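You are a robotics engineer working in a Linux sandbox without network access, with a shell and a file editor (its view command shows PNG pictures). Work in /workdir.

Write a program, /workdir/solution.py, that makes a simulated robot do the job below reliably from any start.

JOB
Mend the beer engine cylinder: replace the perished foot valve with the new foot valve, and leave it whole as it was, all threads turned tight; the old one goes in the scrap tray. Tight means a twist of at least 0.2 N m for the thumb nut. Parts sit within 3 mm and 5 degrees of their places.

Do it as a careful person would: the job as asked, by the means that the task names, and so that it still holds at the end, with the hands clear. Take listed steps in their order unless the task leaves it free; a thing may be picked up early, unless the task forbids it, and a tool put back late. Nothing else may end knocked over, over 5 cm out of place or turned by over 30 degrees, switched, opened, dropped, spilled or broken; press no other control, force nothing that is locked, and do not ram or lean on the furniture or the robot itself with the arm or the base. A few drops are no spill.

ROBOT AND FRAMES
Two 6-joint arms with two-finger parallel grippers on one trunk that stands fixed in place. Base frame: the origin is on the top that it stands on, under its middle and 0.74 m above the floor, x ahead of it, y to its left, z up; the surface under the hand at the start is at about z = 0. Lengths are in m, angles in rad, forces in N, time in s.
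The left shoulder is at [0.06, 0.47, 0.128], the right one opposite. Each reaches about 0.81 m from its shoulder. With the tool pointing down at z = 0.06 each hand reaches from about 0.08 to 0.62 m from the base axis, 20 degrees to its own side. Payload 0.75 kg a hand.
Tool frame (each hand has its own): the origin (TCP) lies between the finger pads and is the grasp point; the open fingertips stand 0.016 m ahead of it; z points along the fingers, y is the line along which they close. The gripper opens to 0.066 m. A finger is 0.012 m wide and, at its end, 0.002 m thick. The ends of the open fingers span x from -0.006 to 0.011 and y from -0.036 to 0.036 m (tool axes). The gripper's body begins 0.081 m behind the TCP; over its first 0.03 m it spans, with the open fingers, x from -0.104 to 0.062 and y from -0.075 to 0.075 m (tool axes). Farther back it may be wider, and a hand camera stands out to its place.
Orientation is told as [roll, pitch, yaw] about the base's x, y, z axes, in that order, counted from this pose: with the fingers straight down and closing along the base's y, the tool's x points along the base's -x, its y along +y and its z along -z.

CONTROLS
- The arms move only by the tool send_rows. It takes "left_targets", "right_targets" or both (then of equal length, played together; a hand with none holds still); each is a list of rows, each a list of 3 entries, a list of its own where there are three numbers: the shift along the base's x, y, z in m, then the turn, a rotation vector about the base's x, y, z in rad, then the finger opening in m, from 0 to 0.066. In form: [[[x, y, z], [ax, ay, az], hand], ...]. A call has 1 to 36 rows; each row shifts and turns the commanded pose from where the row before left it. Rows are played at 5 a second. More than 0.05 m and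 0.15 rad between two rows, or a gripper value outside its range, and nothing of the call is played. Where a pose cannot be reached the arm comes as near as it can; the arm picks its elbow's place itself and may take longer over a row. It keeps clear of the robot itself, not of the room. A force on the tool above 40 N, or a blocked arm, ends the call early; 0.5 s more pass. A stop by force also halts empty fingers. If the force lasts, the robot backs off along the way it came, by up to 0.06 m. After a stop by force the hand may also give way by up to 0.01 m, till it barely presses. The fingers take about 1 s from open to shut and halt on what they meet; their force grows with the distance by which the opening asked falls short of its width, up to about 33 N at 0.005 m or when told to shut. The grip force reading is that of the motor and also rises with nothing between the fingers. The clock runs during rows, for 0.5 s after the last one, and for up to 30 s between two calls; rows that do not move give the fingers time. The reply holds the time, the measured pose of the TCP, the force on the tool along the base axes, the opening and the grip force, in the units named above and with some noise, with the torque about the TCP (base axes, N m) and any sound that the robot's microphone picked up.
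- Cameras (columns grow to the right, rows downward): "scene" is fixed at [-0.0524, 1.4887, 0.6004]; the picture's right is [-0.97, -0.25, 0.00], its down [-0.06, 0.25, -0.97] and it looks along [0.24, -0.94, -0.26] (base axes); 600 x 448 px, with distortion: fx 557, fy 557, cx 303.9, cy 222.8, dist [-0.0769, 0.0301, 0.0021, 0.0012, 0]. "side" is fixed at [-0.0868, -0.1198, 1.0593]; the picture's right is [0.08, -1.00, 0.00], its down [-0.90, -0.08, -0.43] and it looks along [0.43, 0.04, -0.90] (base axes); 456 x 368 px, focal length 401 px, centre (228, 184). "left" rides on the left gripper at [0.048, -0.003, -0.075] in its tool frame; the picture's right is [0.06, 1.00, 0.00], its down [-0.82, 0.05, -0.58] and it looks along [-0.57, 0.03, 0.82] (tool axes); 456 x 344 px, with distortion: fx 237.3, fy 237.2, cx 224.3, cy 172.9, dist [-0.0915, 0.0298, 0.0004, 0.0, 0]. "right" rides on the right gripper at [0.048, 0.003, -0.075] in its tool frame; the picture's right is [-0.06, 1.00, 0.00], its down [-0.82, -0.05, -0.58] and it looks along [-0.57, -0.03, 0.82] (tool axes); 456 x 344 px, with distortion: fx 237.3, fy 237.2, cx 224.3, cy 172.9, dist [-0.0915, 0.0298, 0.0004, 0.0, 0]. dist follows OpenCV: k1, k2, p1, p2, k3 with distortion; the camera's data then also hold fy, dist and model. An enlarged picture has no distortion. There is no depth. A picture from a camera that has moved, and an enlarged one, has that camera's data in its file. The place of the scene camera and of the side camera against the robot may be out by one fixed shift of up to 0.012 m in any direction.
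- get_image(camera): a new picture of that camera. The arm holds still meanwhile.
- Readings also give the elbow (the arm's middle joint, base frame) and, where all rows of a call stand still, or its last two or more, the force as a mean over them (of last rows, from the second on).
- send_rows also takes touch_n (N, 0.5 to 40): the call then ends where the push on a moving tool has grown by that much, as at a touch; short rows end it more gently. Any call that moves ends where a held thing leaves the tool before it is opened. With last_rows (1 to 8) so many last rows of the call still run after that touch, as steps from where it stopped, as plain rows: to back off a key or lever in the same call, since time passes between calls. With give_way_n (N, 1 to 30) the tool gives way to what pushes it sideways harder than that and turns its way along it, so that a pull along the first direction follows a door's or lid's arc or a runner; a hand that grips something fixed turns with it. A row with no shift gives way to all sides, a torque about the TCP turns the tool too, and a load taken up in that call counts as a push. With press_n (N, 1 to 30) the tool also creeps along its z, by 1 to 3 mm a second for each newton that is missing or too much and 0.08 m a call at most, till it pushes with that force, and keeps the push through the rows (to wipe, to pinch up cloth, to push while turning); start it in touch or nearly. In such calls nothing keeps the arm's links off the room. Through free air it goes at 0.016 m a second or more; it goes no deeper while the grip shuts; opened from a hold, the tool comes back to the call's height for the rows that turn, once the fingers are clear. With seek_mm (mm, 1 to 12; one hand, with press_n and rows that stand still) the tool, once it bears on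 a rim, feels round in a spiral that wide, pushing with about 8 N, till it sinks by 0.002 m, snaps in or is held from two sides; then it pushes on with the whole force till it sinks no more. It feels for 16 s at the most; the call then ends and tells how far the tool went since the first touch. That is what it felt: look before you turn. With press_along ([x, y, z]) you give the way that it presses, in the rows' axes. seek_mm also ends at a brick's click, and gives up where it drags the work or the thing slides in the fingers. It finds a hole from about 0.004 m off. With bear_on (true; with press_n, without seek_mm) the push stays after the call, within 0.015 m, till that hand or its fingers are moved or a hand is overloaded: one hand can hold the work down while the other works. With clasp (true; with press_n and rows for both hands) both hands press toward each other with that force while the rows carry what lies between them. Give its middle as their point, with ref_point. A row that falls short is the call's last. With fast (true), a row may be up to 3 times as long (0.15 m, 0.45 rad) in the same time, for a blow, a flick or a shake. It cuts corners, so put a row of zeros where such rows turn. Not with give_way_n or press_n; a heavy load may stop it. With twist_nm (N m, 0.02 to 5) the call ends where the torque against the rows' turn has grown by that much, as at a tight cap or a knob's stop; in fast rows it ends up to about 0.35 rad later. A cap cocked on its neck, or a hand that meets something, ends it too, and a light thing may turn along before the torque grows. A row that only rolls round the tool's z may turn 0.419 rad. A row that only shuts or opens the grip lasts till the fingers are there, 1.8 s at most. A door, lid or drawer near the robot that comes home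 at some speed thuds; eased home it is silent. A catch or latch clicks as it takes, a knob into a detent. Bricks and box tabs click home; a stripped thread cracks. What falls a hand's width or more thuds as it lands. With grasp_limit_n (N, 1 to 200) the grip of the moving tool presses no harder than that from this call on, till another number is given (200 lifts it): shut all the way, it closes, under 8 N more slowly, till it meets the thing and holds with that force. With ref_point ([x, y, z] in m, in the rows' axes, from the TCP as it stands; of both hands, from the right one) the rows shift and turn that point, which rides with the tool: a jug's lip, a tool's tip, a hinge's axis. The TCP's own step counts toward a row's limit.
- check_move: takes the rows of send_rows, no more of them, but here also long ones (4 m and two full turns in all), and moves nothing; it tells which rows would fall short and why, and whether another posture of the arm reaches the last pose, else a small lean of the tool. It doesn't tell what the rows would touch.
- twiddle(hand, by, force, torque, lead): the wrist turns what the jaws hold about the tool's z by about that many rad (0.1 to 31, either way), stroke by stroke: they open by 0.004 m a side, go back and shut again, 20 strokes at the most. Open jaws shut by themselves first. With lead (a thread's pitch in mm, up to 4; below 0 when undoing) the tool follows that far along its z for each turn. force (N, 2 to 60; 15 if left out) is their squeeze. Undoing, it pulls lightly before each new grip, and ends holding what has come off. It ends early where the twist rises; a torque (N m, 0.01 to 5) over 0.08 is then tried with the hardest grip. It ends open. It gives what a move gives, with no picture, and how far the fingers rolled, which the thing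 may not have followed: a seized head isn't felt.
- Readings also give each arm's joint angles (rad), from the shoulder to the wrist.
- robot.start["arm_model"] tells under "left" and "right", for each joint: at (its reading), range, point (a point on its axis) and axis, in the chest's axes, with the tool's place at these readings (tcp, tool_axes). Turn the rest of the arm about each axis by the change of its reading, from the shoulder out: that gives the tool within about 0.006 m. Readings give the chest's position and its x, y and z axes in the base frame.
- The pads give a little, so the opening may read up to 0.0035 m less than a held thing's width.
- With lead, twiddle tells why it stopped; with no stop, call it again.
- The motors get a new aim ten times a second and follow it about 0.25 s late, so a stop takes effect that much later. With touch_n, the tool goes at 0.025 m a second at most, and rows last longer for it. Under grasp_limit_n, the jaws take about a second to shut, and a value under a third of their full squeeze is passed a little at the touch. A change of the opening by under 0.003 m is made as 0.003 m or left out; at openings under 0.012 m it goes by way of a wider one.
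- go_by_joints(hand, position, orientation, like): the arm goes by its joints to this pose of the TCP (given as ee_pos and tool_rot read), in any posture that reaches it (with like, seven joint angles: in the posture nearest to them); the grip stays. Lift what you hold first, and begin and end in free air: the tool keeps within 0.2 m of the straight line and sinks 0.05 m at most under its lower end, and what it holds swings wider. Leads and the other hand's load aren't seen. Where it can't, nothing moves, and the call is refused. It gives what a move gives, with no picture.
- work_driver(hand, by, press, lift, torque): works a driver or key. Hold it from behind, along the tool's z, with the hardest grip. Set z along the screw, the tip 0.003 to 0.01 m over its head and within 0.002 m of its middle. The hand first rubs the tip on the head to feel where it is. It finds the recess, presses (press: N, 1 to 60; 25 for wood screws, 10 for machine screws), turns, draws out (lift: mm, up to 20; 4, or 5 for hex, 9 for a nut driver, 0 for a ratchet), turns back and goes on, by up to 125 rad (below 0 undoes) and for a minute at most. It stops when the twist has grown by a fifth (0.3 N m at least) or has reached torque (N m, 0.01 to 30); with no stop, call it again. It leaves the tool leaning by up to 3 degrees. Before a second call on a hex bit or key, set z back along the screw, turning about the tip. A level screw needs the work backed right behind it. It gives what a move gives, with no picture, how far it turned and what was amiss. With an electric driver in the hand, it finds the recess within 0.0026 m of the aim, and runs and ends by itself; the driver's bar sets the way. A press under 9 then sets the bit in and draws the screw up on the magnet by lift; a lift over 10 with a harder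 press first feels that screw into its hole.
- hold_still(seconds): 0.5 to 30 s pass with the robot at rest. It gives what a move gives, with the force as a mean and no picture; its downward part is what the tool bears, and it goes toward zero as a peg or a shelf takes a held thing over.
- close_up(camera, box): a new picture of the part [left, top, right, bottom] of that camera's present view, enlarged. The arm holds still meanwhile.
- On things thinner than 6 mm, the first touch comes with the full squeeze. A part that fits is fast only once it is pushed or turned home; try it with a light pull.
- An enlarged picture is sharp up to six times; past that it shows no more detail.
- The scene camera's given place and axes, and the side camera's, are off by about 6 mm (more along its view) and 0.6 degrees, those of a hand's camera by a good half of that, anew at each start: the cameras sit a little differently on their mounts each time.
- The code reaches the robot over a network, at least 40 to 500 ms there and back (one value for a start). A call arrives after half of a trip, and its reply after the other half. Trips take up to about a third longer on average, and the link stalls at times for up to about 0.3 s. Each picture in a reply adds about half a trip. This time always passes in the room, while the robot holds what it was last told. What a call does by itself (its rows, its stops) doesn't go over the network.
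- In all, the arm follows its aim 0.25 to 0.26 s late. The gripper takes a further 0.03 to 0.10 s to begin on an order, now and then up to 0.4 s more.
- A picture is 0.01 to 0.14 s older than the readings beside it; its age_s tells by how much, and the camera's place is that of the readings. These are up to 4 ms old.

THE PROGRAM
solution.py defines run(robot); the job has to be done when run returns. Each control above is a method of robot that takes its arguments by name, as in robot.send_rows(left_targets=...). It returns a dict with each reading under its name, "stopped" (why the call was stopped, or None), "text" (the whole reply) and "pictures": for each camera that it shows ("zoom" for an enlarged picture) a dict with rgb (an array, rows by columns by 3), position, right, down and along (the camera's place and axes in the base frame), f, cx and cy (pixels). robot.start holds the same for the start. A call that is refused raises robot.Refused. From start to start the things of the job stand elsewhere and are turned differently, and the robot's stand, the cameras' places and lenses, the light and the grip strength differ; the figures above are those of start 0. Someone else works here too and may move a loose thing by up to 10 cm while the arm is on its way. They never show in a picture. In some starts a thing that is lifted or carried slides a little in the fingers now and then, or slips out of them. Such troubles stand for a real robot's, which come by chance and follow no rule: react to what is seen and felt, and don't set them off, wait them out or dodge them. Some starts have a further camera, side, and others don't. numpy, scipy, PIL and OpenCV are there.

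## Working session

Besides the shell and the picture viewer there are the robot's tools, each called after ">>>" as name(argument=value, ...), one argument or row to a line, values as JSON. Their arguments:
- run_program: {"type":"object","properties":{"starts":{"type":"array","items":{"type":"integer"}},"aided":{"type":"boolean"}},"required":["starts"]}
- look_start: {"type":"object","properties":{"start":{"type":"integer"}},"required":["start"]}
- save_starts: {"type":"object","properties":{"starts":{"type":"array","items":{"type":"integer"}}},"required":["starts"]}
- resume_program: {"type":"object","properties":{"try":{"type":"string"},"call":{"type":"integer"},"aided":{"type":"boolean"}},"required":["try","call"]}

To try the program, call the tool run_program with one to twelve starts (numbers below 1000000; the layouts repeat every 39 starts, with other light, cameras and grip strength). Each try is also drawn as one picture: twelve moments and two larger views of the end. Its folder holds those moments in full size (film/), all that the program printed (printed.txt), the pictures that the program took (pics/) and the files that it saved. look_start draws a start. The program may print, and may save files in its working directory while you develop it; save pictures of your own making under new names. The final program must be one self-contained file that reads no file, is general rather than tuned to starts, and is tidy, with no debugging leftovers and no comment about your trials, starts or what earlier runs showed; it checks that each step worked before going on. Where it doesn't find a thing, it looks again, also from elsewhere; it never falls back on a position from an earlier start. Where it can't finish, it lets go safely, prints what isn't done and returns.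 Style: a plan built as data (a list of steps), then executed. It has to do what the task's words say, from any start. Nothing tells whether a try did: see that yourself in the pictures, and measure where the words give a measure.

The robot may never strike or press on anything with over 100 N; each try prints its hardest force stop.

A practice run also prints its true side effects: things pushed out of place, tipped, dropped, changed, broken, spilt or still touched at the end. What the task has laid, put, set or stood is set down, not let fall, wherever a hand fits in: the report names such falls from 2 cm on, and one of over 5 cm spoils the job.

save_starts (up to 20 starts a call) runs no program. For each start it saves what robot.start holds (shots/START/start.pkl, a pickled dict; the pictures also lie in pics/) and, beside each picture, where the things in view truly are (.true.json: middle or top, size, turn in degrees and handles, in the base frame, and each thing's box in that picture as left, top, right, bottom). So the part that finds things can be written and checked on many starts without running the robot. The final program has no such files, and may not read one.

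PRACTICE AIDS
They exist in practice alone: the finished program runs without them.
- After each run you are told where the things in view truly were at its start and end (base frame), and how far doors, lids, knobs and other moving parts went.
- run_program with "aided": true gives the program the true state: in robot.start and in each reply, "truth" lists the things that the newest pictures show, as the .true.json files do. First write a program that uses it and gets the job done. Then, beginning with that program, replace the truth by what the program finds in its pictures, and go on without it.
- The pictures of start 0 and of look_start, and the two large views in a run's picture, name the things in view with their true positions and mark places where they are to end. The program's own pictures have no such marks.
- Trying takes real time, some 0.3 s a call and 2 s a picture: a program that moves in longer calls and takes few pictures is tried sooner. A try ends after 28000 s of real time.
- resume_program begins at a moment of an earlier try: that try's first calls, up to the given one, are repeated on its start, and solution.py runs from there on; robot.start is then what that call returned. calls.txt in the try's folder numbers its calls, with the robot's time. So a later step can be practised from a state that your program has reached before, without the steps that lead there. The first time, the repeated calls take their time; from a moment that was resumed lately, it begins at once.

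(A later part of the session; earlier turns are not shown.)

```bash
cd /workdir && cat src/d_arm.py src/e_bench.py src/f_hand.py
```

```text
# ---------------------------------------------------------------- the arm

JOINTS = [0, 1, 3, 4, 5, 6]


class Chain:
    """The arm's joints as the readings have them."""

    def __init__(self, model, chest):
        self.at = np.array(model["at"])[JOINTS]
        self.axes = unit(np.array(model["axis"])[JOINTS])
        self.points = np.array(model["point"])[JOINTS] + chest
        self.limits = np.array(model["range"])[JOINTS]
        self.tool = pose(np.array(model["tcp"]) + chest, Rotation.from_matrix(np.array(model["tool_axes"]).T).as_matrix())
        self.span = np.linalg.norm(np.diff(self.points[[1, 2, 4]], axis=0), axis=1).sum()
        self.wrist = apply(inv(self.tool), self.points[4])

    def frames(self, q):
        """Each joint's axis, a point on it, and the tool's pose."""
        T, axes, points = np.eye(4), [], []
        for axis, point, R in zip(self.axes, self.points, rot(self.axes * (q - self.at)[:, None])):
            axes.append(T[:3, :3] @ axis)
            points.append(apply(T, point))
            T = T @ pose(point - R @ point, R)
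        return np.array(axes), np.array(points), T @ self.tool

    def jacobian(self, q):
        axes, points, tool = self.frames(q)
        return np.vstack([np.cross(axes, tool[:3, 3] - points).T, axes.T])

    def solve(self, goal):
        """Joint angles for a tool pose with the elbow up, or None where they don't reach it with room to spare."""
        away = apply(goal, self.wrist) - self.points[1]
        if np.linalg.norm(away) > self.span - 0.008 or np.hypot(*away[:2]) < 0.11:
            return None
        heading = np.arctan2(away[1], away[0])
        q = np.array([heading * self.axes[0, 2], 0, 1.5, 0, 1.6, wrap(tool_angles(goal)[0] - heading) * self.axes[5, 2]])
        for _ in range(25):
            miss = gap_between(self.frames(q)[2], goal)
            if np.abs(miss).max() < 1e-4:
                q[5] = wrap(q[5])
                return q if (q > self.limits[:, 0] + 0.04).all() and (q < self.limits[:, 1] - 0.04).all() else None
            J = self.jacobian(q)
            q = q + np.clip(np.linalg.solve(J.T @ J + 1e-5 * np.eye(6), J.T @ miss), -0.4, 0.4)
        return None


class Calibration:
    """What lies between the readings and the truth, fitted to the hand camera's sights of the base and the fingers.

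    Its numbers: 6 joint offsets, 4 joints' give under weight, the arm's stand (3), the tool on the wrist (5),
    the camera on the tool (6), and the cylinder's base on the bench (3).
    """

    MEAN = np.r_[np.zeros(6), np.array([0.0, 0.1, 0.9, 0.3]) * DEG, np.zeros(17)]
    SPREAD = np.r_[0.02, 0.015, 0.015, 0.05, 0.03, 0.05, np.array([0.1, 0.2, 0.3, 0.3]) * DEG, 0.001, 0.003, 0.003,
                   0.0007, 0.0007, 0.001, 0.003, 0.003, [0.004] * 3, [0.006] * 3, 0.025, 0.025, 0.12]
    MOUNT, BENCH = slice(18, 24), slice(24, 27)

    def __init__(self, chain):
        self.chain, self.x = chain, self.MEAN.copy()
        self.cov = np.diag(self.SPREAD ** 2)
        self.guess = np.eye(4)
        self.sights, self.finger_sights = [], []

    @property
    def base(self):
        x, y, yaw = self.x[self.BENCH]
        return self.guess @ standing(x, y, 0, yaw)

    @property
    def mount(self):
        return nudged(np.eye(4), self.x[self.MOUNT])

    def levers(self, q):
        """The first 18 numbers' ways of moving the tool, as twists in the robot's axes."""
        axes, points, tool = self.chain.frames(q)
        weights = [(1, 0.8, (points[1] + points[2]) / 2), (2, 0.6, (points[2] + points[4]) / 2),
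                   (4, 0.4, (points[4] + points[5]) / 2), (5, 0.5, apply(tool, (-0.008, 0, -0.1)))]
        torque = [sum(np.cross(at - points[j], -9.81 * mass * UP) @ axes[j] for link, mass, at in weights if link >= j)
                  for j in range(1, 5)]
        turns = np.vstack([np.cross(points, axes).T, axes.T])
        return np.hstack([turns, turns[:, 1:5] * torque, adjoint(pose(points[1]))[:, 2:5], adjoint(tool)[:, :5]])

    def to_bench(self, levers):
        """The motion that takes a read pose to the true one, in the axes of the cylinder's base."""
        x, E = self.x, inv(self.base)
        stages = [levers[:, 10:13] @ x[10:13]]
        stages += [levers[:, j] * x[j] + (levers[:, 5 + j] * x[5 + j] if 1 <= j <= 4 else 0) for j in range(6)]
        for twist in stages + [levers[:, 13:18] @ x[13:18]]:
            shift, turn = twist[:3], twist[3:]
            E = E @ pose(shift + np.cross(turn, shift) / 2 + np.cross(turn, np.cross(turn, shift)) / 6, rot(turn))
        return E

    def camera(self, told, levers):
        return self.to_bench(levers) @ told @ self.mount

    def expect(self, told, levers):
        """The base in the camera's axes, and how the numbers move it."""
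        T = inv(self.camera(told, levers))
        return T, np.hstack([-adjoint(inv(self.base)) @ levers, -adjoint(inv(T)), np.eye(6)[:, [0, 1, 5]]])

    @staticmethod
    def wobble(T, size=1.0):
        """The covariance of what the numbers can't describe, for a thing at T in the camera's axes."""
        return doubt(T, pose((0, 0, 0.05)), [0.0004 * size] * 3, [0.002 * size] * 3)

    def solve(self):
        for _ in range(2):
            H = np.diag(self.SPREAD ** -2.0)
            g = H @ (self.MEAN - self.x)
            for k, (told, levers, fit) in enumerate(self.sights):
                T, J = self.expect(told, levers)
                newest = k == len(self.sights) - 1
                info = np.linalg.solve(np.eye(6) + fit.info @ self.wobble(T, 0.25 if newest else 1.0), fit.info)
                miss = step_between(T, fit.T)
                if not newest and k > 1:
                    info = info / (1 + miss @ info @ miss / 40)
                H += J.T @ info @ J
                g += J.T @ info @ miss
            for nominal, fit in self.finger_sights:
                T = inv(nominal @ self.mount)
                J = -adjoint(inv(T))
                H[self.MOUNT, self.MOUNT] += J.T @ fit.info @ J
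                g[self.MOUNT] += J.T @ fit.info @ step_between(T, fit.T)
            self.cov = np.linalg.inv(H)
            self.x = self.x + self.cov @ g


class Arm:
    """The left arm, moved and measured in true poses on the bench."""

    def __init__(self, robot):
        self.robot, self.reply = robot, robot.start
        self.chain = Chain(robot.start["arm_model"]["left"], np.array(robot.start["chest position"]))
        self.cal = Calibration(self.chain)
        self.asked, self.aim = OPEN, -UP
        self.play = np.array([0.006, 0.008, 0.008, 0.0025, 0.0025, 0.004])
        self.lag, self.way = np.zeros(6), np.zeros(6)

    @property
    def q(self):
        return np.array(self.reply["left_joint angles"])[JOINTS]

    @property
    def read(self):
        return pose(self.reply["left_ee_pos"], Rotation.from_euler("xyz", self.reply["left_tool_rot"]).as_matrix() @ TOOL_DOWN)

    @property
    def to_bench(self):
        return self.cal.to_bench(self.cal.levers(self.q))

    @property
    def tool(self):
        return self.to_bench @ self.read

    @property
    def waist(self):
        return apply(inv(self.cal.base), self.chain.points[0]) * (1, 1, 0)

    @property
    def opening(self):
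        return self.reply["left_opening"]

    def heading(self, place):
        away = place - self.waist
        return np.arctan2(away[1], away[0])

    def call(self, control, **arguments):
        try:
            self.reply = getattr(self.robot, control)(**arguments)
        except self.robot.Refused as refusal:
            raise Trouble(f"a move was refused ({refusal})")
        return self.reply["stopped"]

    def rows(self, steps, **options):
        """Play rows of shift and turn. A stop is a trouble unless one was asked for; returns whether that came."""
        for first in range(0, len(steps), 36):
            some = steps[first:first + 36]
            stopped = self.call("send_rows", left_targets=[[s[:3].tolist(), s[3:].tolist(), self.asked] for s in some], **options)
            if stopped:
                log("   STOP", stopped)  #D
                if "now the measured" in stopped:
                    self.aim = self.read[:3, 2]
                if "twist_nm" in options and "torque" in stopped:
                    return True
                raise Trouble(f"the arm was stopped ({stopped})")
            for step in some:
                self.aim = rot(step[3:]) @ self.aim
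        return False

    def grip(self, opening):
        self.asked = float(opening)
        self.rows([np.zeros(6)] * 2)

    def reading_for(self, goal):
        """The pose and joint angles that are read when the tool is truly at goal; None where it can't be."""
        read = inv(self.to_bench) @ goal
        for _ in range(2):
            q = self.chain.solve(read)
            if q is None:
                return None, None
            read = inv(self.cal.to_bench(self.cal.levers(q))) @ goal
        return read, q

    def turn_to(self, q):
        """About how far the tool's yaw changes on the way to these joint angles."""
        return sum((q[j] - self.q[j]) * self.chain.axes[j, 2] for j in (0, 5))

    def take_up(self, change):
        """What the joints' commands need beyond a change of their angles to get through their friction."""
        way = np.sign(change)
        moving = np.abs(change) > (0.0004, 0.0004, 0.0004, 0.001, 0.001, 0.002)
        return moving * way * np.maximum(self.play - way * self.lag, 0.0007)

    def note_lag(self, asked, moved):
        """Follow where each joint stands in its dead band, and learn the band's width from reversals."""
        self.lag = self.lag + asked - moved
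        for j in np.flatnonzero(np.abs(moved) > 0.0015):
            way = np.sign(moved[j])
            if way == -self.way[j] and abs(moved[j]) < 0.03:
                self.play[j] = np.clip(self.play[j] + 0.2 * (way * self.lag[j] - self.play[j]), 0.001, 0.016)
            self.way[j], self.lag[j] = way, way * self.play[j]
        self.lag = np.clip(self.lag, -2 * self.play, 2 * self.play)

    def go(self, goal, speed=0.15, arch=((0, 1), (0, 0)), touching=False):
        """One straight move; arch gives heights above that line at shares of its length."""
        start, turn = self.read, 0.0
        end = inv(self.to_bench) @ goal
        short = np.abs(gap_between(start, end) / (0.02, 0.02, 0.02, 0.1, 0.1, 0.1)).max() < 1
        if not short:
            end, q = self.reading_for(goal)
            if end is None:
                raise Trouble("the arm does not reach there")
            turn = self.turn_to(q)
        shares, heights = np.array(arch, float)
        rate = gap_between(*between(start, end, turn, (0.5, 0.51))) * 100
        legs = np.outer(np.diff(shares), rate) + np.outer(np.diff(heights), np.eye(6)[2])
        times = np.r_[0, np.cumsum(np.maximum(np.linalg.norm(legs[:, :3], axis=1) / (speed / 5),
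                                              np.linalg.norm(legs[:, 3:], axis=1) / 0.11) + 1e-9)]
        ticks = np.linspace(0, times[-1], int(np.ceil(times[-1])) + 1)
        path = [raised(T, height) for T, height in
                zip(between(start, end, turn, np.interp(ticks, times, shares)), np.interp(ticks, times, heights))]
        steps = [gap_between(a, b) for a, b in zip(path, path[1:])]
        J = self.chain.jacobian(self.q)
        change = np.linalg.solve(J, steps[0]) * len(steps)
        extra = self.take_up(change)
        self.rows([steps[0] + J @ extra] + steps[1:])
        if short and not touching:
            self.note_lag(change + extra, np.linalg.solve(J, gap_between(start, self.read)))
        else:
            last = change if short else np.linalg.solve(self.chain.jacobian(self.q), steps[-1]) * min(len(steps), 3)
            self.lag = np.clip(self.lag + last + extra * short, -self.play, self.play)
            self.way = np.where(np.abs(last) > 2 * self.play, np.sign(last), 0)

    def plumb(self, goal, speed=0.08):
        """Straight up or down to goal, in stages that each make up for the last one's drift."""
        height = self.tool[2, 3] - goal[2, 3]
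        for left in np.linspace(height, 0, int(abs(height) / 0.045) + 2)[1:]:
            self.go(raised(goal, left), speed)

    def trim(self, goal, point):
        """Bring a point that rides with the tool over its goal with the wrist alone, which has the least friction."""
        J, start, end = self.chain.jacobian(self.q), self.read, inv(self.to_bench) @ goal
        lever = np.vstack([(J[:3] + np.cross(J[3:].T, start[:3, :3] @ point).T)[:2], J[5]])
        miss = np.r_[(apply(end, point) - apply(start, point))[:2], gap_between(start, end)[5]]
        change = np.r_[0, 0, 0, np.linalg.solve(lever[:, 3:], miss)]
        asked = np.clip(change, -0.03, 0.03) + self.take_up(change)
        self.rows([J @ asked])
        self.note_lag(asked, np.linalg.solve(J, gap_between(start, self.read)))

    def settle(self, goal, within=0.0008, point=(0, 0, TIP_Z), speed=0.04):
        """Go to goal and correct until the point is over its place."""
        for attempt in range(8):
            miss, turn = apply(goal, point) - apply(self.tool, point), gap_between(self.tool, goal)[3:]
            if attempt < 4 and (np.hypot(*miss[:2]) > 0.002 or abs(miss[2]) > 0.0015 or np.hypot(*turn[:2]) > 0.9 * DEG):
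                self.go(goal, speed)
            elif np.hypot(*miss[:2]) > within or abs(turn[2]) > 0.002 + 12 * within:
                self.trim(goal, point)
            else:
                return

    def roll(self, angle, rise=0.0, rate=0.41, **options):
        """Turn the wrist alone; a positive angle turns clockwise, seen from above."""
        n = max(int(np.ceil(abs(angle) / rate)), 1)
        return self.rows([np.r_[UP * rise, self.aim * angle] / n] * n, **options)

    def take_aim(self):
        """Order the present pose outright, after which the commanded way of the tool's z is known."""
        read = self.read
        self.call("go_by_joints", hand="left", position=read[:3, 3].tolist(), like=np.insert(self.q, 2, 0.0).tolist(),
                  orientation=Rotation.from_matrix(read[:3, :3] @ TOOL_DOWN).as_euler("xyz").tolist())
        self.aim = read[:3, 2]


class Eye:
    """The left hand's camera."""

    def __init__(self, arm):
        self.arm = arm
        self.lens = View(arm.robot.start["pictures"]["left"])
        self.mounts = [inv(arm.read) @ self.lens.told]

    @property
    def nominal(self):
        return nudged(self.mounts[0], np.median([step_between(self.mounts[0], m) for m in self.mounts], 0))

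    @property
    def mount(self):
        return self.nominal @ self.arm.cal.mount

    def picture(self, points=None, margin=10):
        """A picture, enlarged to these points if there are any, with the camera's true pose."""
        arm = self.arm
        if points is None:
            view = View(arm.robot.get_image(camera="left")["pictures"]["left"])
        else:
            pixels = self.lens.project(apply(inv(arm.tool @ self.mount), points))
            size = np.array([self.lens.width, self.lens.height])
            lo, hi = np.clip(pixels.min(0) - margin, 0, size), np.clip(pixels.max(0) + margin, 0, size)
            half = size / 2 * np.clip(((hi - lo) / size).max(), 1 / 5, 1)
            middle = np.clip((lo + hi) / 2, half, size - half)
            box = [int(round(v)) for v in (*(middle - half), *(middle + half))]
            view = View(arm.robot.close_up(camera="left", box=box)["pictures"]["zoom"])
        if len(self.mounts) < 15:
            self.mounts.append(inv(arm.read) @ view.told)
        return view, arm.cal.camera(view.told, arm.cal.levers(arm.q))


# ---------------------------------------------------------------- the bench

CELL, HALF = 0.004, 0.6


def grid(middle, half, step):
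    side = np.arange(-half, half + step / 2, step)
    return np.stack(np.meshgrid(middle[0] + side, middle[1] + side, [0.0], indexing="ij"), -1)[:, :, 0]


def distance_to(mask):
    return cv2.distanceTransform((~mask).astype(np.uint8), cv2.DIST_L2, 5) * CELL


class Bench:
    """Where the things are, in the axes of the cylinder's base, and the room that they leave."""

    def __init__(self):
        self.floor = grid((0, 0), HALF, CELL)
        self.bare = np.zeros(self.floor.shape[:2], bool)
        self.things, self.last, self.reliefs = {}, {}, {}

    def note(self, name, T):
        self.things[name] = self.last[name] = T
        self.reliefs.clear()

    def forget(self, name):
        self.reliefs.clear()
        return self.things.pop(name, None)

    def on_cylinder(self, name):
        """Whether a part is in or straight above its seat."""
        T = self.things[name]
        return name == "base" or (name in SEATS and np.hypot(*(T - SEATS[name])[:2, 3]) < 0.008 and tilt_of(T) < UPRIGHT)

    def cells(self, points):
        return tuple(np.clip(np.round((points[:, :2] + HALF) / CELL).astype(int), 0, len(self.floor) - 1).T)

    def relief(self, margin=0.0, but=()):
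        """The height of the highest thing within margin of each cell."""
        key = margin, tuple(but)
        if key not in self.reliefs:
            if margin:
                size = 2 * round(margin / CELL) + 1
                heights = cv2.dilate(self.relief(0.0, but), cv2.getStructuringElement(cv2.MORPH_ELLIPSE, (size, size)))
            else:
                heights = np.full(self.bare.shape, -0.002, np.float32)
                for name in set(self.things) - set(but):
                    points = apply(self.things[name], KINDS[name].skin)
                    np.maximum.at(heights, self.cells(points), points[:, 2].astype(np.float32))
            self.reliefs[key] = heights
        return self.reliefs[key]

    def rise(self, points, margin, but=()):
        """How far points have to rise to be above everything within margin of them."""
        return (self.relief(margin, but)[self.cells(points)] - points[:, 2]).max()

    def room(self, points, but=()):
        """The widest of some margins that points keep from everything."""
        return next((m for m in (0.028, 0.02, 0.012, 0.008, 0.004) if self.rise(points, m, but) < 0), 0.0)

    def supports(self, places):
        """These places on the bench, and those of them that lie under something, on top of that as well."""
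        heights = self.relief()[self.cells(places)]
        return np.vstack([places, (places + np.outer(heights, UP))[heights > 0.003]])

    def scan(self, view, camera, odd, covered):
        """Note which of the cells that a picture shows are bare wood."""
        seen = apply(inv(camera), self.floor)
        pixels = view.project(seen)
        shown = view.inside(pixels, 4) & (np.linalg.norm(seen, axis=-1) < 0.6)
        shown &= sample(covered.astype(np.float32), pixels) == 0
        self.bare[shown] = sample(odd, pixels)[shown] < 0.5

    def free_place(self, name, waist, elbow_room):
        """The best place to stand a part: on bare wood, in easy reach, and out of the way of the work; or None."""
        part, relief = KINDS[name], self.relief(0.0, (name,))
        reach = np.linalg.norm(self.floor - waist, axis=-1)
        around = distance_to(~self.bare | (relief > 0)) - part.radius
        slack = [around - 0.03, reach - 0.23, 0.46 - reach]
        if part.tall:
            slack.append(distance_to(relief > TALL) - part.radius - 0.05 - elbow_room)
            slack += [np.linalg.norm(self.floor - self.things[site][:3, 3], axis=-1) - 0.15
                      for site in ("base", "new valve", "tray") if site in self.things]
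        else:
            slack.append(distance_to(relief > TALL) - 0.1 - elbow_room)
        score = np.minimum(np.min(slack, 0), 0.01) - 0.06 * np.linalg.norm(self.floor, axis=-1)
        score[(around < 0.012) | (reach < 0.19) | (reach > 0.52)] = -np.inf
        return self.floor[np.unravel_index(score.argmax(), score.shape)] if np.isfinite(score.max()) else None


# ---------------------------------------------------------------- getting about

HEADROOM = 0.045


class Hand:
    """Moves the hand, and what it holds, clear of the things on the bench."""

    def __init__(self, arm, bench):
        self.arm, self.bench = arm, bench
        self.held = self.hold = self.width = None

    @property
    def load(self):
        """The held part's solids, as the fingers squash them."""
        part, way = KINDS[self.held], self.hold[1, :3]
        squash = pose(axes=np.eye(3) - np.outer(way, way) * max(1 - (self.arm.opening + 0.0016) / self.width, 0))
        return [Placed(solid, squash) for solid in part.solids] if part.soft else part.solids

    def points(self, T, opening, load=True):
        """Points all over the hand and its load at T, the lower the farther they are from the fingertips."""
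        points = hand_points(round(opening + 0.002, 2))
        slack = 0.04 * np.linalg.norm(points - UP * TIP_Z, axis=1)
        points = apply(T, points) - UP * slack[:, None]
        if self.held and load:
            return np.vstack([points, apply(T @ self.hold, KINDS[self.held].skin[::2])])
        return points

    def tool_for(self, T):
        """The tool's pose that has the held part's foot at T; it leans no more for a swung part than there is room."""
        part, tool = KINDS[self.held], T @ inv(self.hold)
        if part.lean and np.hypot(*T[:2, 3]) < 0.02:
            proper = T @ inv(part.hold)
            turn = gap_between(proper, tool)[3:]
            axes = rot(unit(turn) * min(np.linalg.norm(turn), 2 * DEG)) @ proper[:3, :3]
            tool = pose(T[:3, 3] - axes @ self.hold[:3, 3], axes)
        return tool

    def off_bench(self, T, opening):
        """How far the tool has to rise from T for the fingertips to clear the bench."""
        return max(0.0005 - self.points(T, opening, False)[:, 2].min(), 0.0)

    def hover(self, T, opening, least=0.0):
        """T, raised till the hand and its load are well above everything near them."""
        points = self.points(T, opening)
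        return raised(T, max(self.bench.rise(points, 0.024) + 0.013, HEADROOM - points[:, 2].min(), least))

    def posture(self, T):
        """The joint angles for T, or None where the arm falls short or its links would touch something."""
        q = self.arm.reading_for(T)[1]
        if q is None:
            return None
        shoulder, elbow, wrist = apply(self.arm.to_bench, self.arm.chain.frames(q)[1][[1, 2, 4]])
        links = np.vstack([spaced((shoulder + elbow) / 2, elbow, 0.01), spaced(elbow, wrist, 0.01)])
        return q if self.bench.rise(links - UP * 0.035, 0.04, ("arm's foot",)) < 0 else None

    def choose(self, options, opening, but=()):
        """Of options, each a tool pose, a penalty and a value, the value of the one that is easiest to get at, or None."""
        ranked = []
        for T, penalty, value in options:
            room = self.bench.room(self.points(T, opening, False), but)
            roll = wrap(tool_angles(T)[0] - self.arm.heading(T[:3, 3])) * self.arm.chain.axes[5, 2]
            if room:
                ranked.append((penalty + 0.024 / room + 0.1 * abs(roll - self.arm.q[5]) + 0.05 * roll ** 2, T, value, room))
        for _, T, value, room in sorted(ranked, key=lambda entry: entry[0]):
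            if self.posture(T) is not None and self.posture(self.hover(T, opening, 0.02)) is not None:
                log(f"   choose room {room} yaw {dg(tool_angles(T)[0])} lean {dg(tool_angles(T)[1])} at {mm(T[:3, 3])}")  #D
                return value
        return None

    def rise(self):
        """Straight up into free air."""
        top = self.hover(self.arm.tool, self.arm.opening)
        if top[2, 3] > self.arm.tool[2, 3] + 0.005:
            self.arm.plumb(top)

    def arch(self, start, goal, turn, opening):
        """The heights above the straight way that clear everything on it, or None if they are out of reach."""
        shares = np.linspace(0, 1, int(np.linalg.norm(gap_between(start, goal)[:3]) / 0.015 + abs(turn) / 0.12) + 4)
        line = between(start, goal, turn, shares)
        need = np.array([self.hover(T, opening)[2, 3] for T in line])
        need[1:-1] = np.max([need[:-2], need[1:-1], need[2:]], 0)
        tops = np.minimum(np.maximum.accumulate(need), np.maximum.accumulate(need[::-1])[::-1])
        heights = tops - [T[2, 3] for T in line]
        for T, height in list(zip(line, heights))[2:-1:3]:
            if self.posture(spin_about(raised(T, height), self.arm.heading(T[:3, 3]))) is None:
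                return None
        return np.r_[0, shares, 1], np.r_[0, heights, 0]

    def route(self, goal, opening):
        """Legs over everything on the way to a goal in free air; where that is out of reach, by a nearer way."""
        arm, q = self.arm, self.posture(goal)
        if q is None:
            return None
        start, turn = arm.tool, arm.turn_to(q)
        arch = self.arch(start, goal, turn, opening)
        if arch is not None:
            return [(goal, arch)]
        yaw = tool_angles(between(start, goal, turn, [0.5])[0])[0]
        for share in (0, 1, 0.5):
            for reach in (0.33, 0.26, 0.4):
                place = arm.waist + reach * unit((start + (goal - start) * share)[:3, 3] * (1, 1, 0) - arm.waist)
                via = self.hover(pose(place, tool_axes(yaw)), opening)
                legs = [(b, self.arch(a, b, turn / 2, opening)) for a, b in ((start, via), (via, goal))]
                if self.posture(via) is not None and all(arch is not None for _, arch in legs):
                    log("   via", mm(via[:3, 3]))  #D
                    return legs
        return None

    def reach(self, goal, opening=None):
        """Go to a goal in free air, if there is a way; returns whether there is."""
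        self.rise()
        legs = self.route(goal, max(self.arm.opening, opening or 0))
        for T, arch in legs or ():
            self.arm.asked = self.arm.asked if opening is None else opening
            self.arm.go(T, arch=arch)
        return legs is not None

    def travel(self, goal, opening=None):
        if not self.reach(goal, opening):
            raise Trouble("the arm finds no way there")

    def shut(self, name, width):
        """Grip a part, and take it off the bench's list."""
        self.arm.grip(0)
        log(f"   shut on {name}: {mm(self.arm.opening)}")  #D
        if not width - (max(0.35 * width, 0.005) if KINDS[name].soft else 0.005) < self.arm.opening < width + 0.003:
            raise Trouble(f"the fingers did not get the {name}")
        hold = inv(self.arm.tool) @ self.bench.forget(name)
        gripped = apply(hold, UP * apply(inv(hold), PADS)[2])
        self.held, self.hold, self.width = name, pose((0, -gripped[1], 0)) @ hold, width

    def let_go(self, opening):
        self.bench.note(self.held, self.arm.tool @ self.hold)
        self.held = None
        self.arm.grip(opening)


def spin_about(T, yaw):
    """The tool pose T, turned about its own z to this yaw."""
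    return pose(T[:3, 3], tool_axes(yaw, tool_angles(T)[1]))
```

```bash
cd /workdir && cat src/g_sight.py
```

```text
# ---------------------------------------------------------------- looking

SIDES = ((0, 8), (65, 10), (-65, 10), (0, 24), (120, 0), (-120, 0), (0, -8))
SWEEP = ((0.18, 0.2), (0.0, 0.2), (-0.12, 0.05), (0.03, -0.15), (0.15, 0.0), (0.13, -0.22), (-0.15, -0.12))


class Lookout:
    """Finds the things with the hand's camera, and keeps the arm's calibration."""

    def __init__(self, hand):
        self.hand, self.arm, self.bench = hand, hand.arm, hand.bench
        self.eye, self.wood = Eye(hand.arm), None
        self.landmark = CYLINDER.solids

    def screens(self, camera, but=()):
        """All that may hide something from the camera, in its axes."""
        tool, hand = inv(self.eye.mount), self.hand
        bodies = [(fingers(self.arm.opening, 0.0007), tool)]
        if hand.held and hand.held not in but:
            bodies.append((hand.load, tool @ hand.hold))
        return bodies + [(KINDS[name].solids, inv(camera) @ T) for name, T in self.bench.things.items() if name not in but]

    def stand_off(self, target, turn, lean, distance=0.33):
        """Bring the camera to where it sees target from one side; returns whether the arm gets there."""
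        T = pose(axes=tool_axes(self.arm.heading(target) + turn * DEG)) @ pitched(-lean * DEG)
        ahead = self.eye.mount[:3, 3] + distance * np.array([-np.sin(18 * DEG), 0, np.cos(18 * DEG)])
        return self.hand.reach(self.hand.hover(pose(target - apply(T, ahead)) @ T, OPEN), None if self.hand.held else OPEN)

    def views(self, target, distance=0.3):
        """Stand off from target on one side after another."""
        return (True for turn, lean in SIDES if self.stand_off(target, turn, lean, distance))

    def sight(self, picture=None):
        """Correct the calibration by a sight of the cylinder's base; returns whether it was recognised."""
        cal, whole = self.arm.cal, self.landmark is CYLINDER.solids
        view, camera = picture or self.eye.picture(BASE.skin[::40], 25 if len(cal.sights) < 3 else 6)
        levers = cal.levers(self.arm.q)
        T, J = cal.expect(view.told, levers)
        others = self.screens(camera, self.bench.things if whole else ("base",))
        fit = locate(view, self.landmark, T, J @ cal.cov @ J.T + cal.wobble(T, 2), others)
        dev_fit("sight", view, self.landmark, T, fit, others, inv(self.eye.mount))  #D
        if fit.share < 0.5 or fit.count < 40:
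            return False
        cal.sights.append((view.told, levers, fit))
        cal.solve()
        return True

    def sight_fingers(self):
        """Correct the camera's place on the hand by a sight of the fingertips against bare wood."""
        arm, cal = self.arm, self.arm.cal
        arm.grip(0.035)
        view, _ = self.eye.picture(apply(arm.tool, [(0.01, y, z) for y in (-0.026, 0.026) for z in (TIP_Z, -0.012)]), 15)
        T = inv(self.eye.mount)
        A = adjoint(inv(T))
        fit = locate(view, fingers(arm.opening), T, A @ cal.cov[cal.MOUNT, cal.MOUNT] @ A.T + cal.wobble(T, 0.5))
        dev_fit("fingers", view, fingers(arm.opening), T, fit, ())  #D
        if fit.share < 0.5:
            return False
        cal.finger_sights.append((self.eye.nominal, fit))
        cal.solve()
        return True

    def find_cylinder(self):
        """Look over the bench from high up, and make the cylinder's base the origin."""
        arm, cal = self.arm, self.arm.cal
        for heading, lean in ((-55, 10), (-25, 10), (-85, 10), (-55, 25), (-55, -3)):
            arm.go(standing(*arm.waist[:2], 0.33, heading * DEG) @ pose((0.22, 0, 0), TOOL_DOWN) @ pitched(-lean * DEG))
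            view, camera = self.eye.picture()
            self.wood = np.median(view.tint[:view.height // 4], (0, 1)) if self.wood is None else self.wood
            mask, shown = view.likeness(self.wood, CYLINDER.tint), ~view.covered(self.screens(camera))
            for T in likely_poses(view, camera, mask, shown, CYLINDER, grid(camera[:3, 3], 0.45, 0.005).reshape(-1, 3), 5):
                cal.guess = T
                if self.sight((view, camera)):
                    return
                cal.guess = np.eye(4)
        raise Trouble("the cylinder was not found")

    def has_tint(self, view, kind, T, others):
        """Whether a thing that is known by its tint shows it, at T in the camera's axes."""
        if kind.tint is None:
            return True
        marks = apply(T, kind.marks)
        pixels = view.project(marks[~hidden(marks, np.zeros(3), others)])
        return sample(view.likeness(self.wood, kind.tint), pixels).sum() > 0.15 * view.inside(pixels).sum()

    def fit(self, name, guesses, picture=None, shift=0.003, turn=2.0):
        """Fit a thing at the best of some guesses and note its pose; returns whether it was recognised."""
        kind = KINDS[name]
        view, camera = picture or self.eye.picture(np.vstack([apply(T, kind.skin[::11]) for T in guesses]), 12)
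        others, fits = self.screens(camera, (name,)), []
        edges = view.tinted(self.wood, kind.tint) if kind.outline else view
        for T in guesses:
            lift, lean = (0.004, 5 * DEG if tilt_of(T) > 0.2 else DEG) if isinstance(kind, Part) else (0.00005, 0.01 * DEG)
            spread = doubt(T, pose(apply(T, kind.marks.mean(0))), (shift, shift, lift), (lean, lean, turn * DEG))
            fit = locate(edges, kind.outline or kind.solids, inv(camera) @ T, spread, others, 3 if len(guesses) < 3 else 1)
            fit.share -= 40 * max(-0.004 - apply(camera @ fit.T, kind.skin)[:, 2].min(), 0)
            fits.append(fit)
        fit = max(fits, key=lambda fit: fit.share * fit.count / (fit.count + 20))
        dev_fit(name, view, kind.outline or kind.solids, inv(camera) @ guesses[[f is fit for f in fits].index(True)], fit, others, camera=camera)  #D
        if fit.share < kind.share + 0.1 * (shift > 0.003) or fit.count < kind.count or not self.has_tint(view, kind, fit.T, others):
            return False
        self.bench.note(name, camera @ fit.T)
        return True

    def glance(self, wanted=(), around=(0, 0), half=0.45):
        """Take in all that the camera sees: the wanted things, if they are in view, and where the wood is bare."""
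        view, camera = self.eye.picture()
        for name in wanted:
            kind = KINDS[name]
            mask, shown = view.likeness(self.wood, kind.tint), ~view.covered(self.screens(camera))
            places = grid(around, half, max(0.003, kind.radius / 25)).reshape(-1, 3)
            places = places[np.linalg.norm(places - self.arm.waist, axis=1) < 0.72]
            places = self.bench.supports(places) if isinstance(kind, Part) else places
            for T in likely_poses(view, camera, mask, shown, kind, places, 3):
                shifts = [apply(T, kind.marks.mean(0)) - apply(rest, kind.marks.mean(0)) for rest in kind.rests]
                floor = apply(T, kind.skin)[:, 2].min()
                guesses = [pose((*shift[:2], floor)) @ rest for shift, rest in zip(shifts, kind.rests)]
                if self.fit(name, guesses, (view, camera) if kind.radius > 0.1 else None, 0.006, 6):
                    break
        self.bench.scan(view, camera, view.likeness(self.wood, None), view.covered(self.screens(camera)))
        dev_glance(self, view, camera)  #D

    def missing(self, names):
        return [name for name in names if name not in self.bench.things]

    def sweep(self, needed, least=0):
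        """Look over the bench, from one side after another, till the needed things are found."""
        looks = 0
        for turn, lean in SIDES[:4]:
            for x, y in SWEEP:
                if looks >= least and not self.missing(needed):
                    return
                if self.stand_off(np.array([x, y, 0]), turn, lean + 6, 0.36):
                    self.glance(self.missing(needed))
                    looks += 1
        if self.missing(needed):
            raise Trouble("not found: " + ", ".join(self.missing(needed)))

    def find(self, name):
        """Look for a thing that is not where it was: in its seat, toppled there, round about, then all over the bench."""
        kind, last = KINDS[name], self.bench.last[name]
        self.bench.forget(name)
        log(f"   find {name}")  #D
        place = apply(last, kind.middle) * (1, 1, 0)
        by_seat = name in SEATS and np.hypot(*(last - SEATS[name])[:2, 3]) < 0.03
        for _ in self.views(place + by_seat * UP * SEATS.get(name, last)[2, 3] / 2):
            if by_seat and self.fit(name, [raised(SEATS[name], height) for height in (0, 0.006, 0.012)], None, 0.004, 6):
                return
            if self.fit(name, [pose((last - rest)[:3, 3] * (1, 1, 0)) @ rest for rest in kind.rests], None, 0.005, 6):
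                return
            self.glance([name], place, 0.2)
            if name in self.bench.things:
                return
        self.sweep([name])

    def confirm(self, name):
        """Look whether a thing is where it was; if it isn't, find it. Returns whether it was there."""
        T = self.bench.things[name]
        if self.fit(name, [T]):
            return np.abs(step_between(T, self.bench.things[name]) / ((0.008,) * 3 + (0.2,) * 3)).max() < 1
        self.find(name)
        return False

    def regard_load(self):
        """Measure how the held part sits in the fingers, in which it may have slid or swung."""
        hand, part, mount = self.hand, KINDS[self.hand.held], self.eye.mount
        view, camera = self.eye.picture(apply(self.arm.tool @ hand.hold, part.skin[::7]), 16)
        others, down = self.screens(camera, (hand.held, *self.bench.things)), -self.arm.tool[2, :3]
        pads, fits = pose(PADS), []
        for swings in ((0,), (-4, 4, -9, 9, -15, 15)):
            for drop, swing in [(drop, swing) for drop in (0, 0.003, 0.006, 0.009) for swing in swings]:
                guess = pose(down * drop) @ pads @ pitched(swing * DEG) @ inv(pads) @ hand.hold
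                spread = doubt(guess, pads, (0.0012, 0.0005, 0.001), np.array([0.5, 0.5 if part.soft else 1.2, 1]) * DEG)
                fit = locate(view, hand.load, inv(mount) @ guess, spread, others, 1)
                fits.append((fit.share - 5 * drop - 0.06 * bool(swing), len(fits), fit))
            merit, _, fit = max(fits)
            if merit > part.share + 0.08:
                break
        dev_fit("held", view, hand.load, inv(mount) @ hand.hold, fit, others, camera=mount)  #D
        log("     ", np.round([f[0] for f in fits[:10]], 2))  #D
        if fit.share < part.share:
            raise Trouble(f"the {hand.held} was not made out in the fingers")
        hand.hold = mount @ fit.T
```

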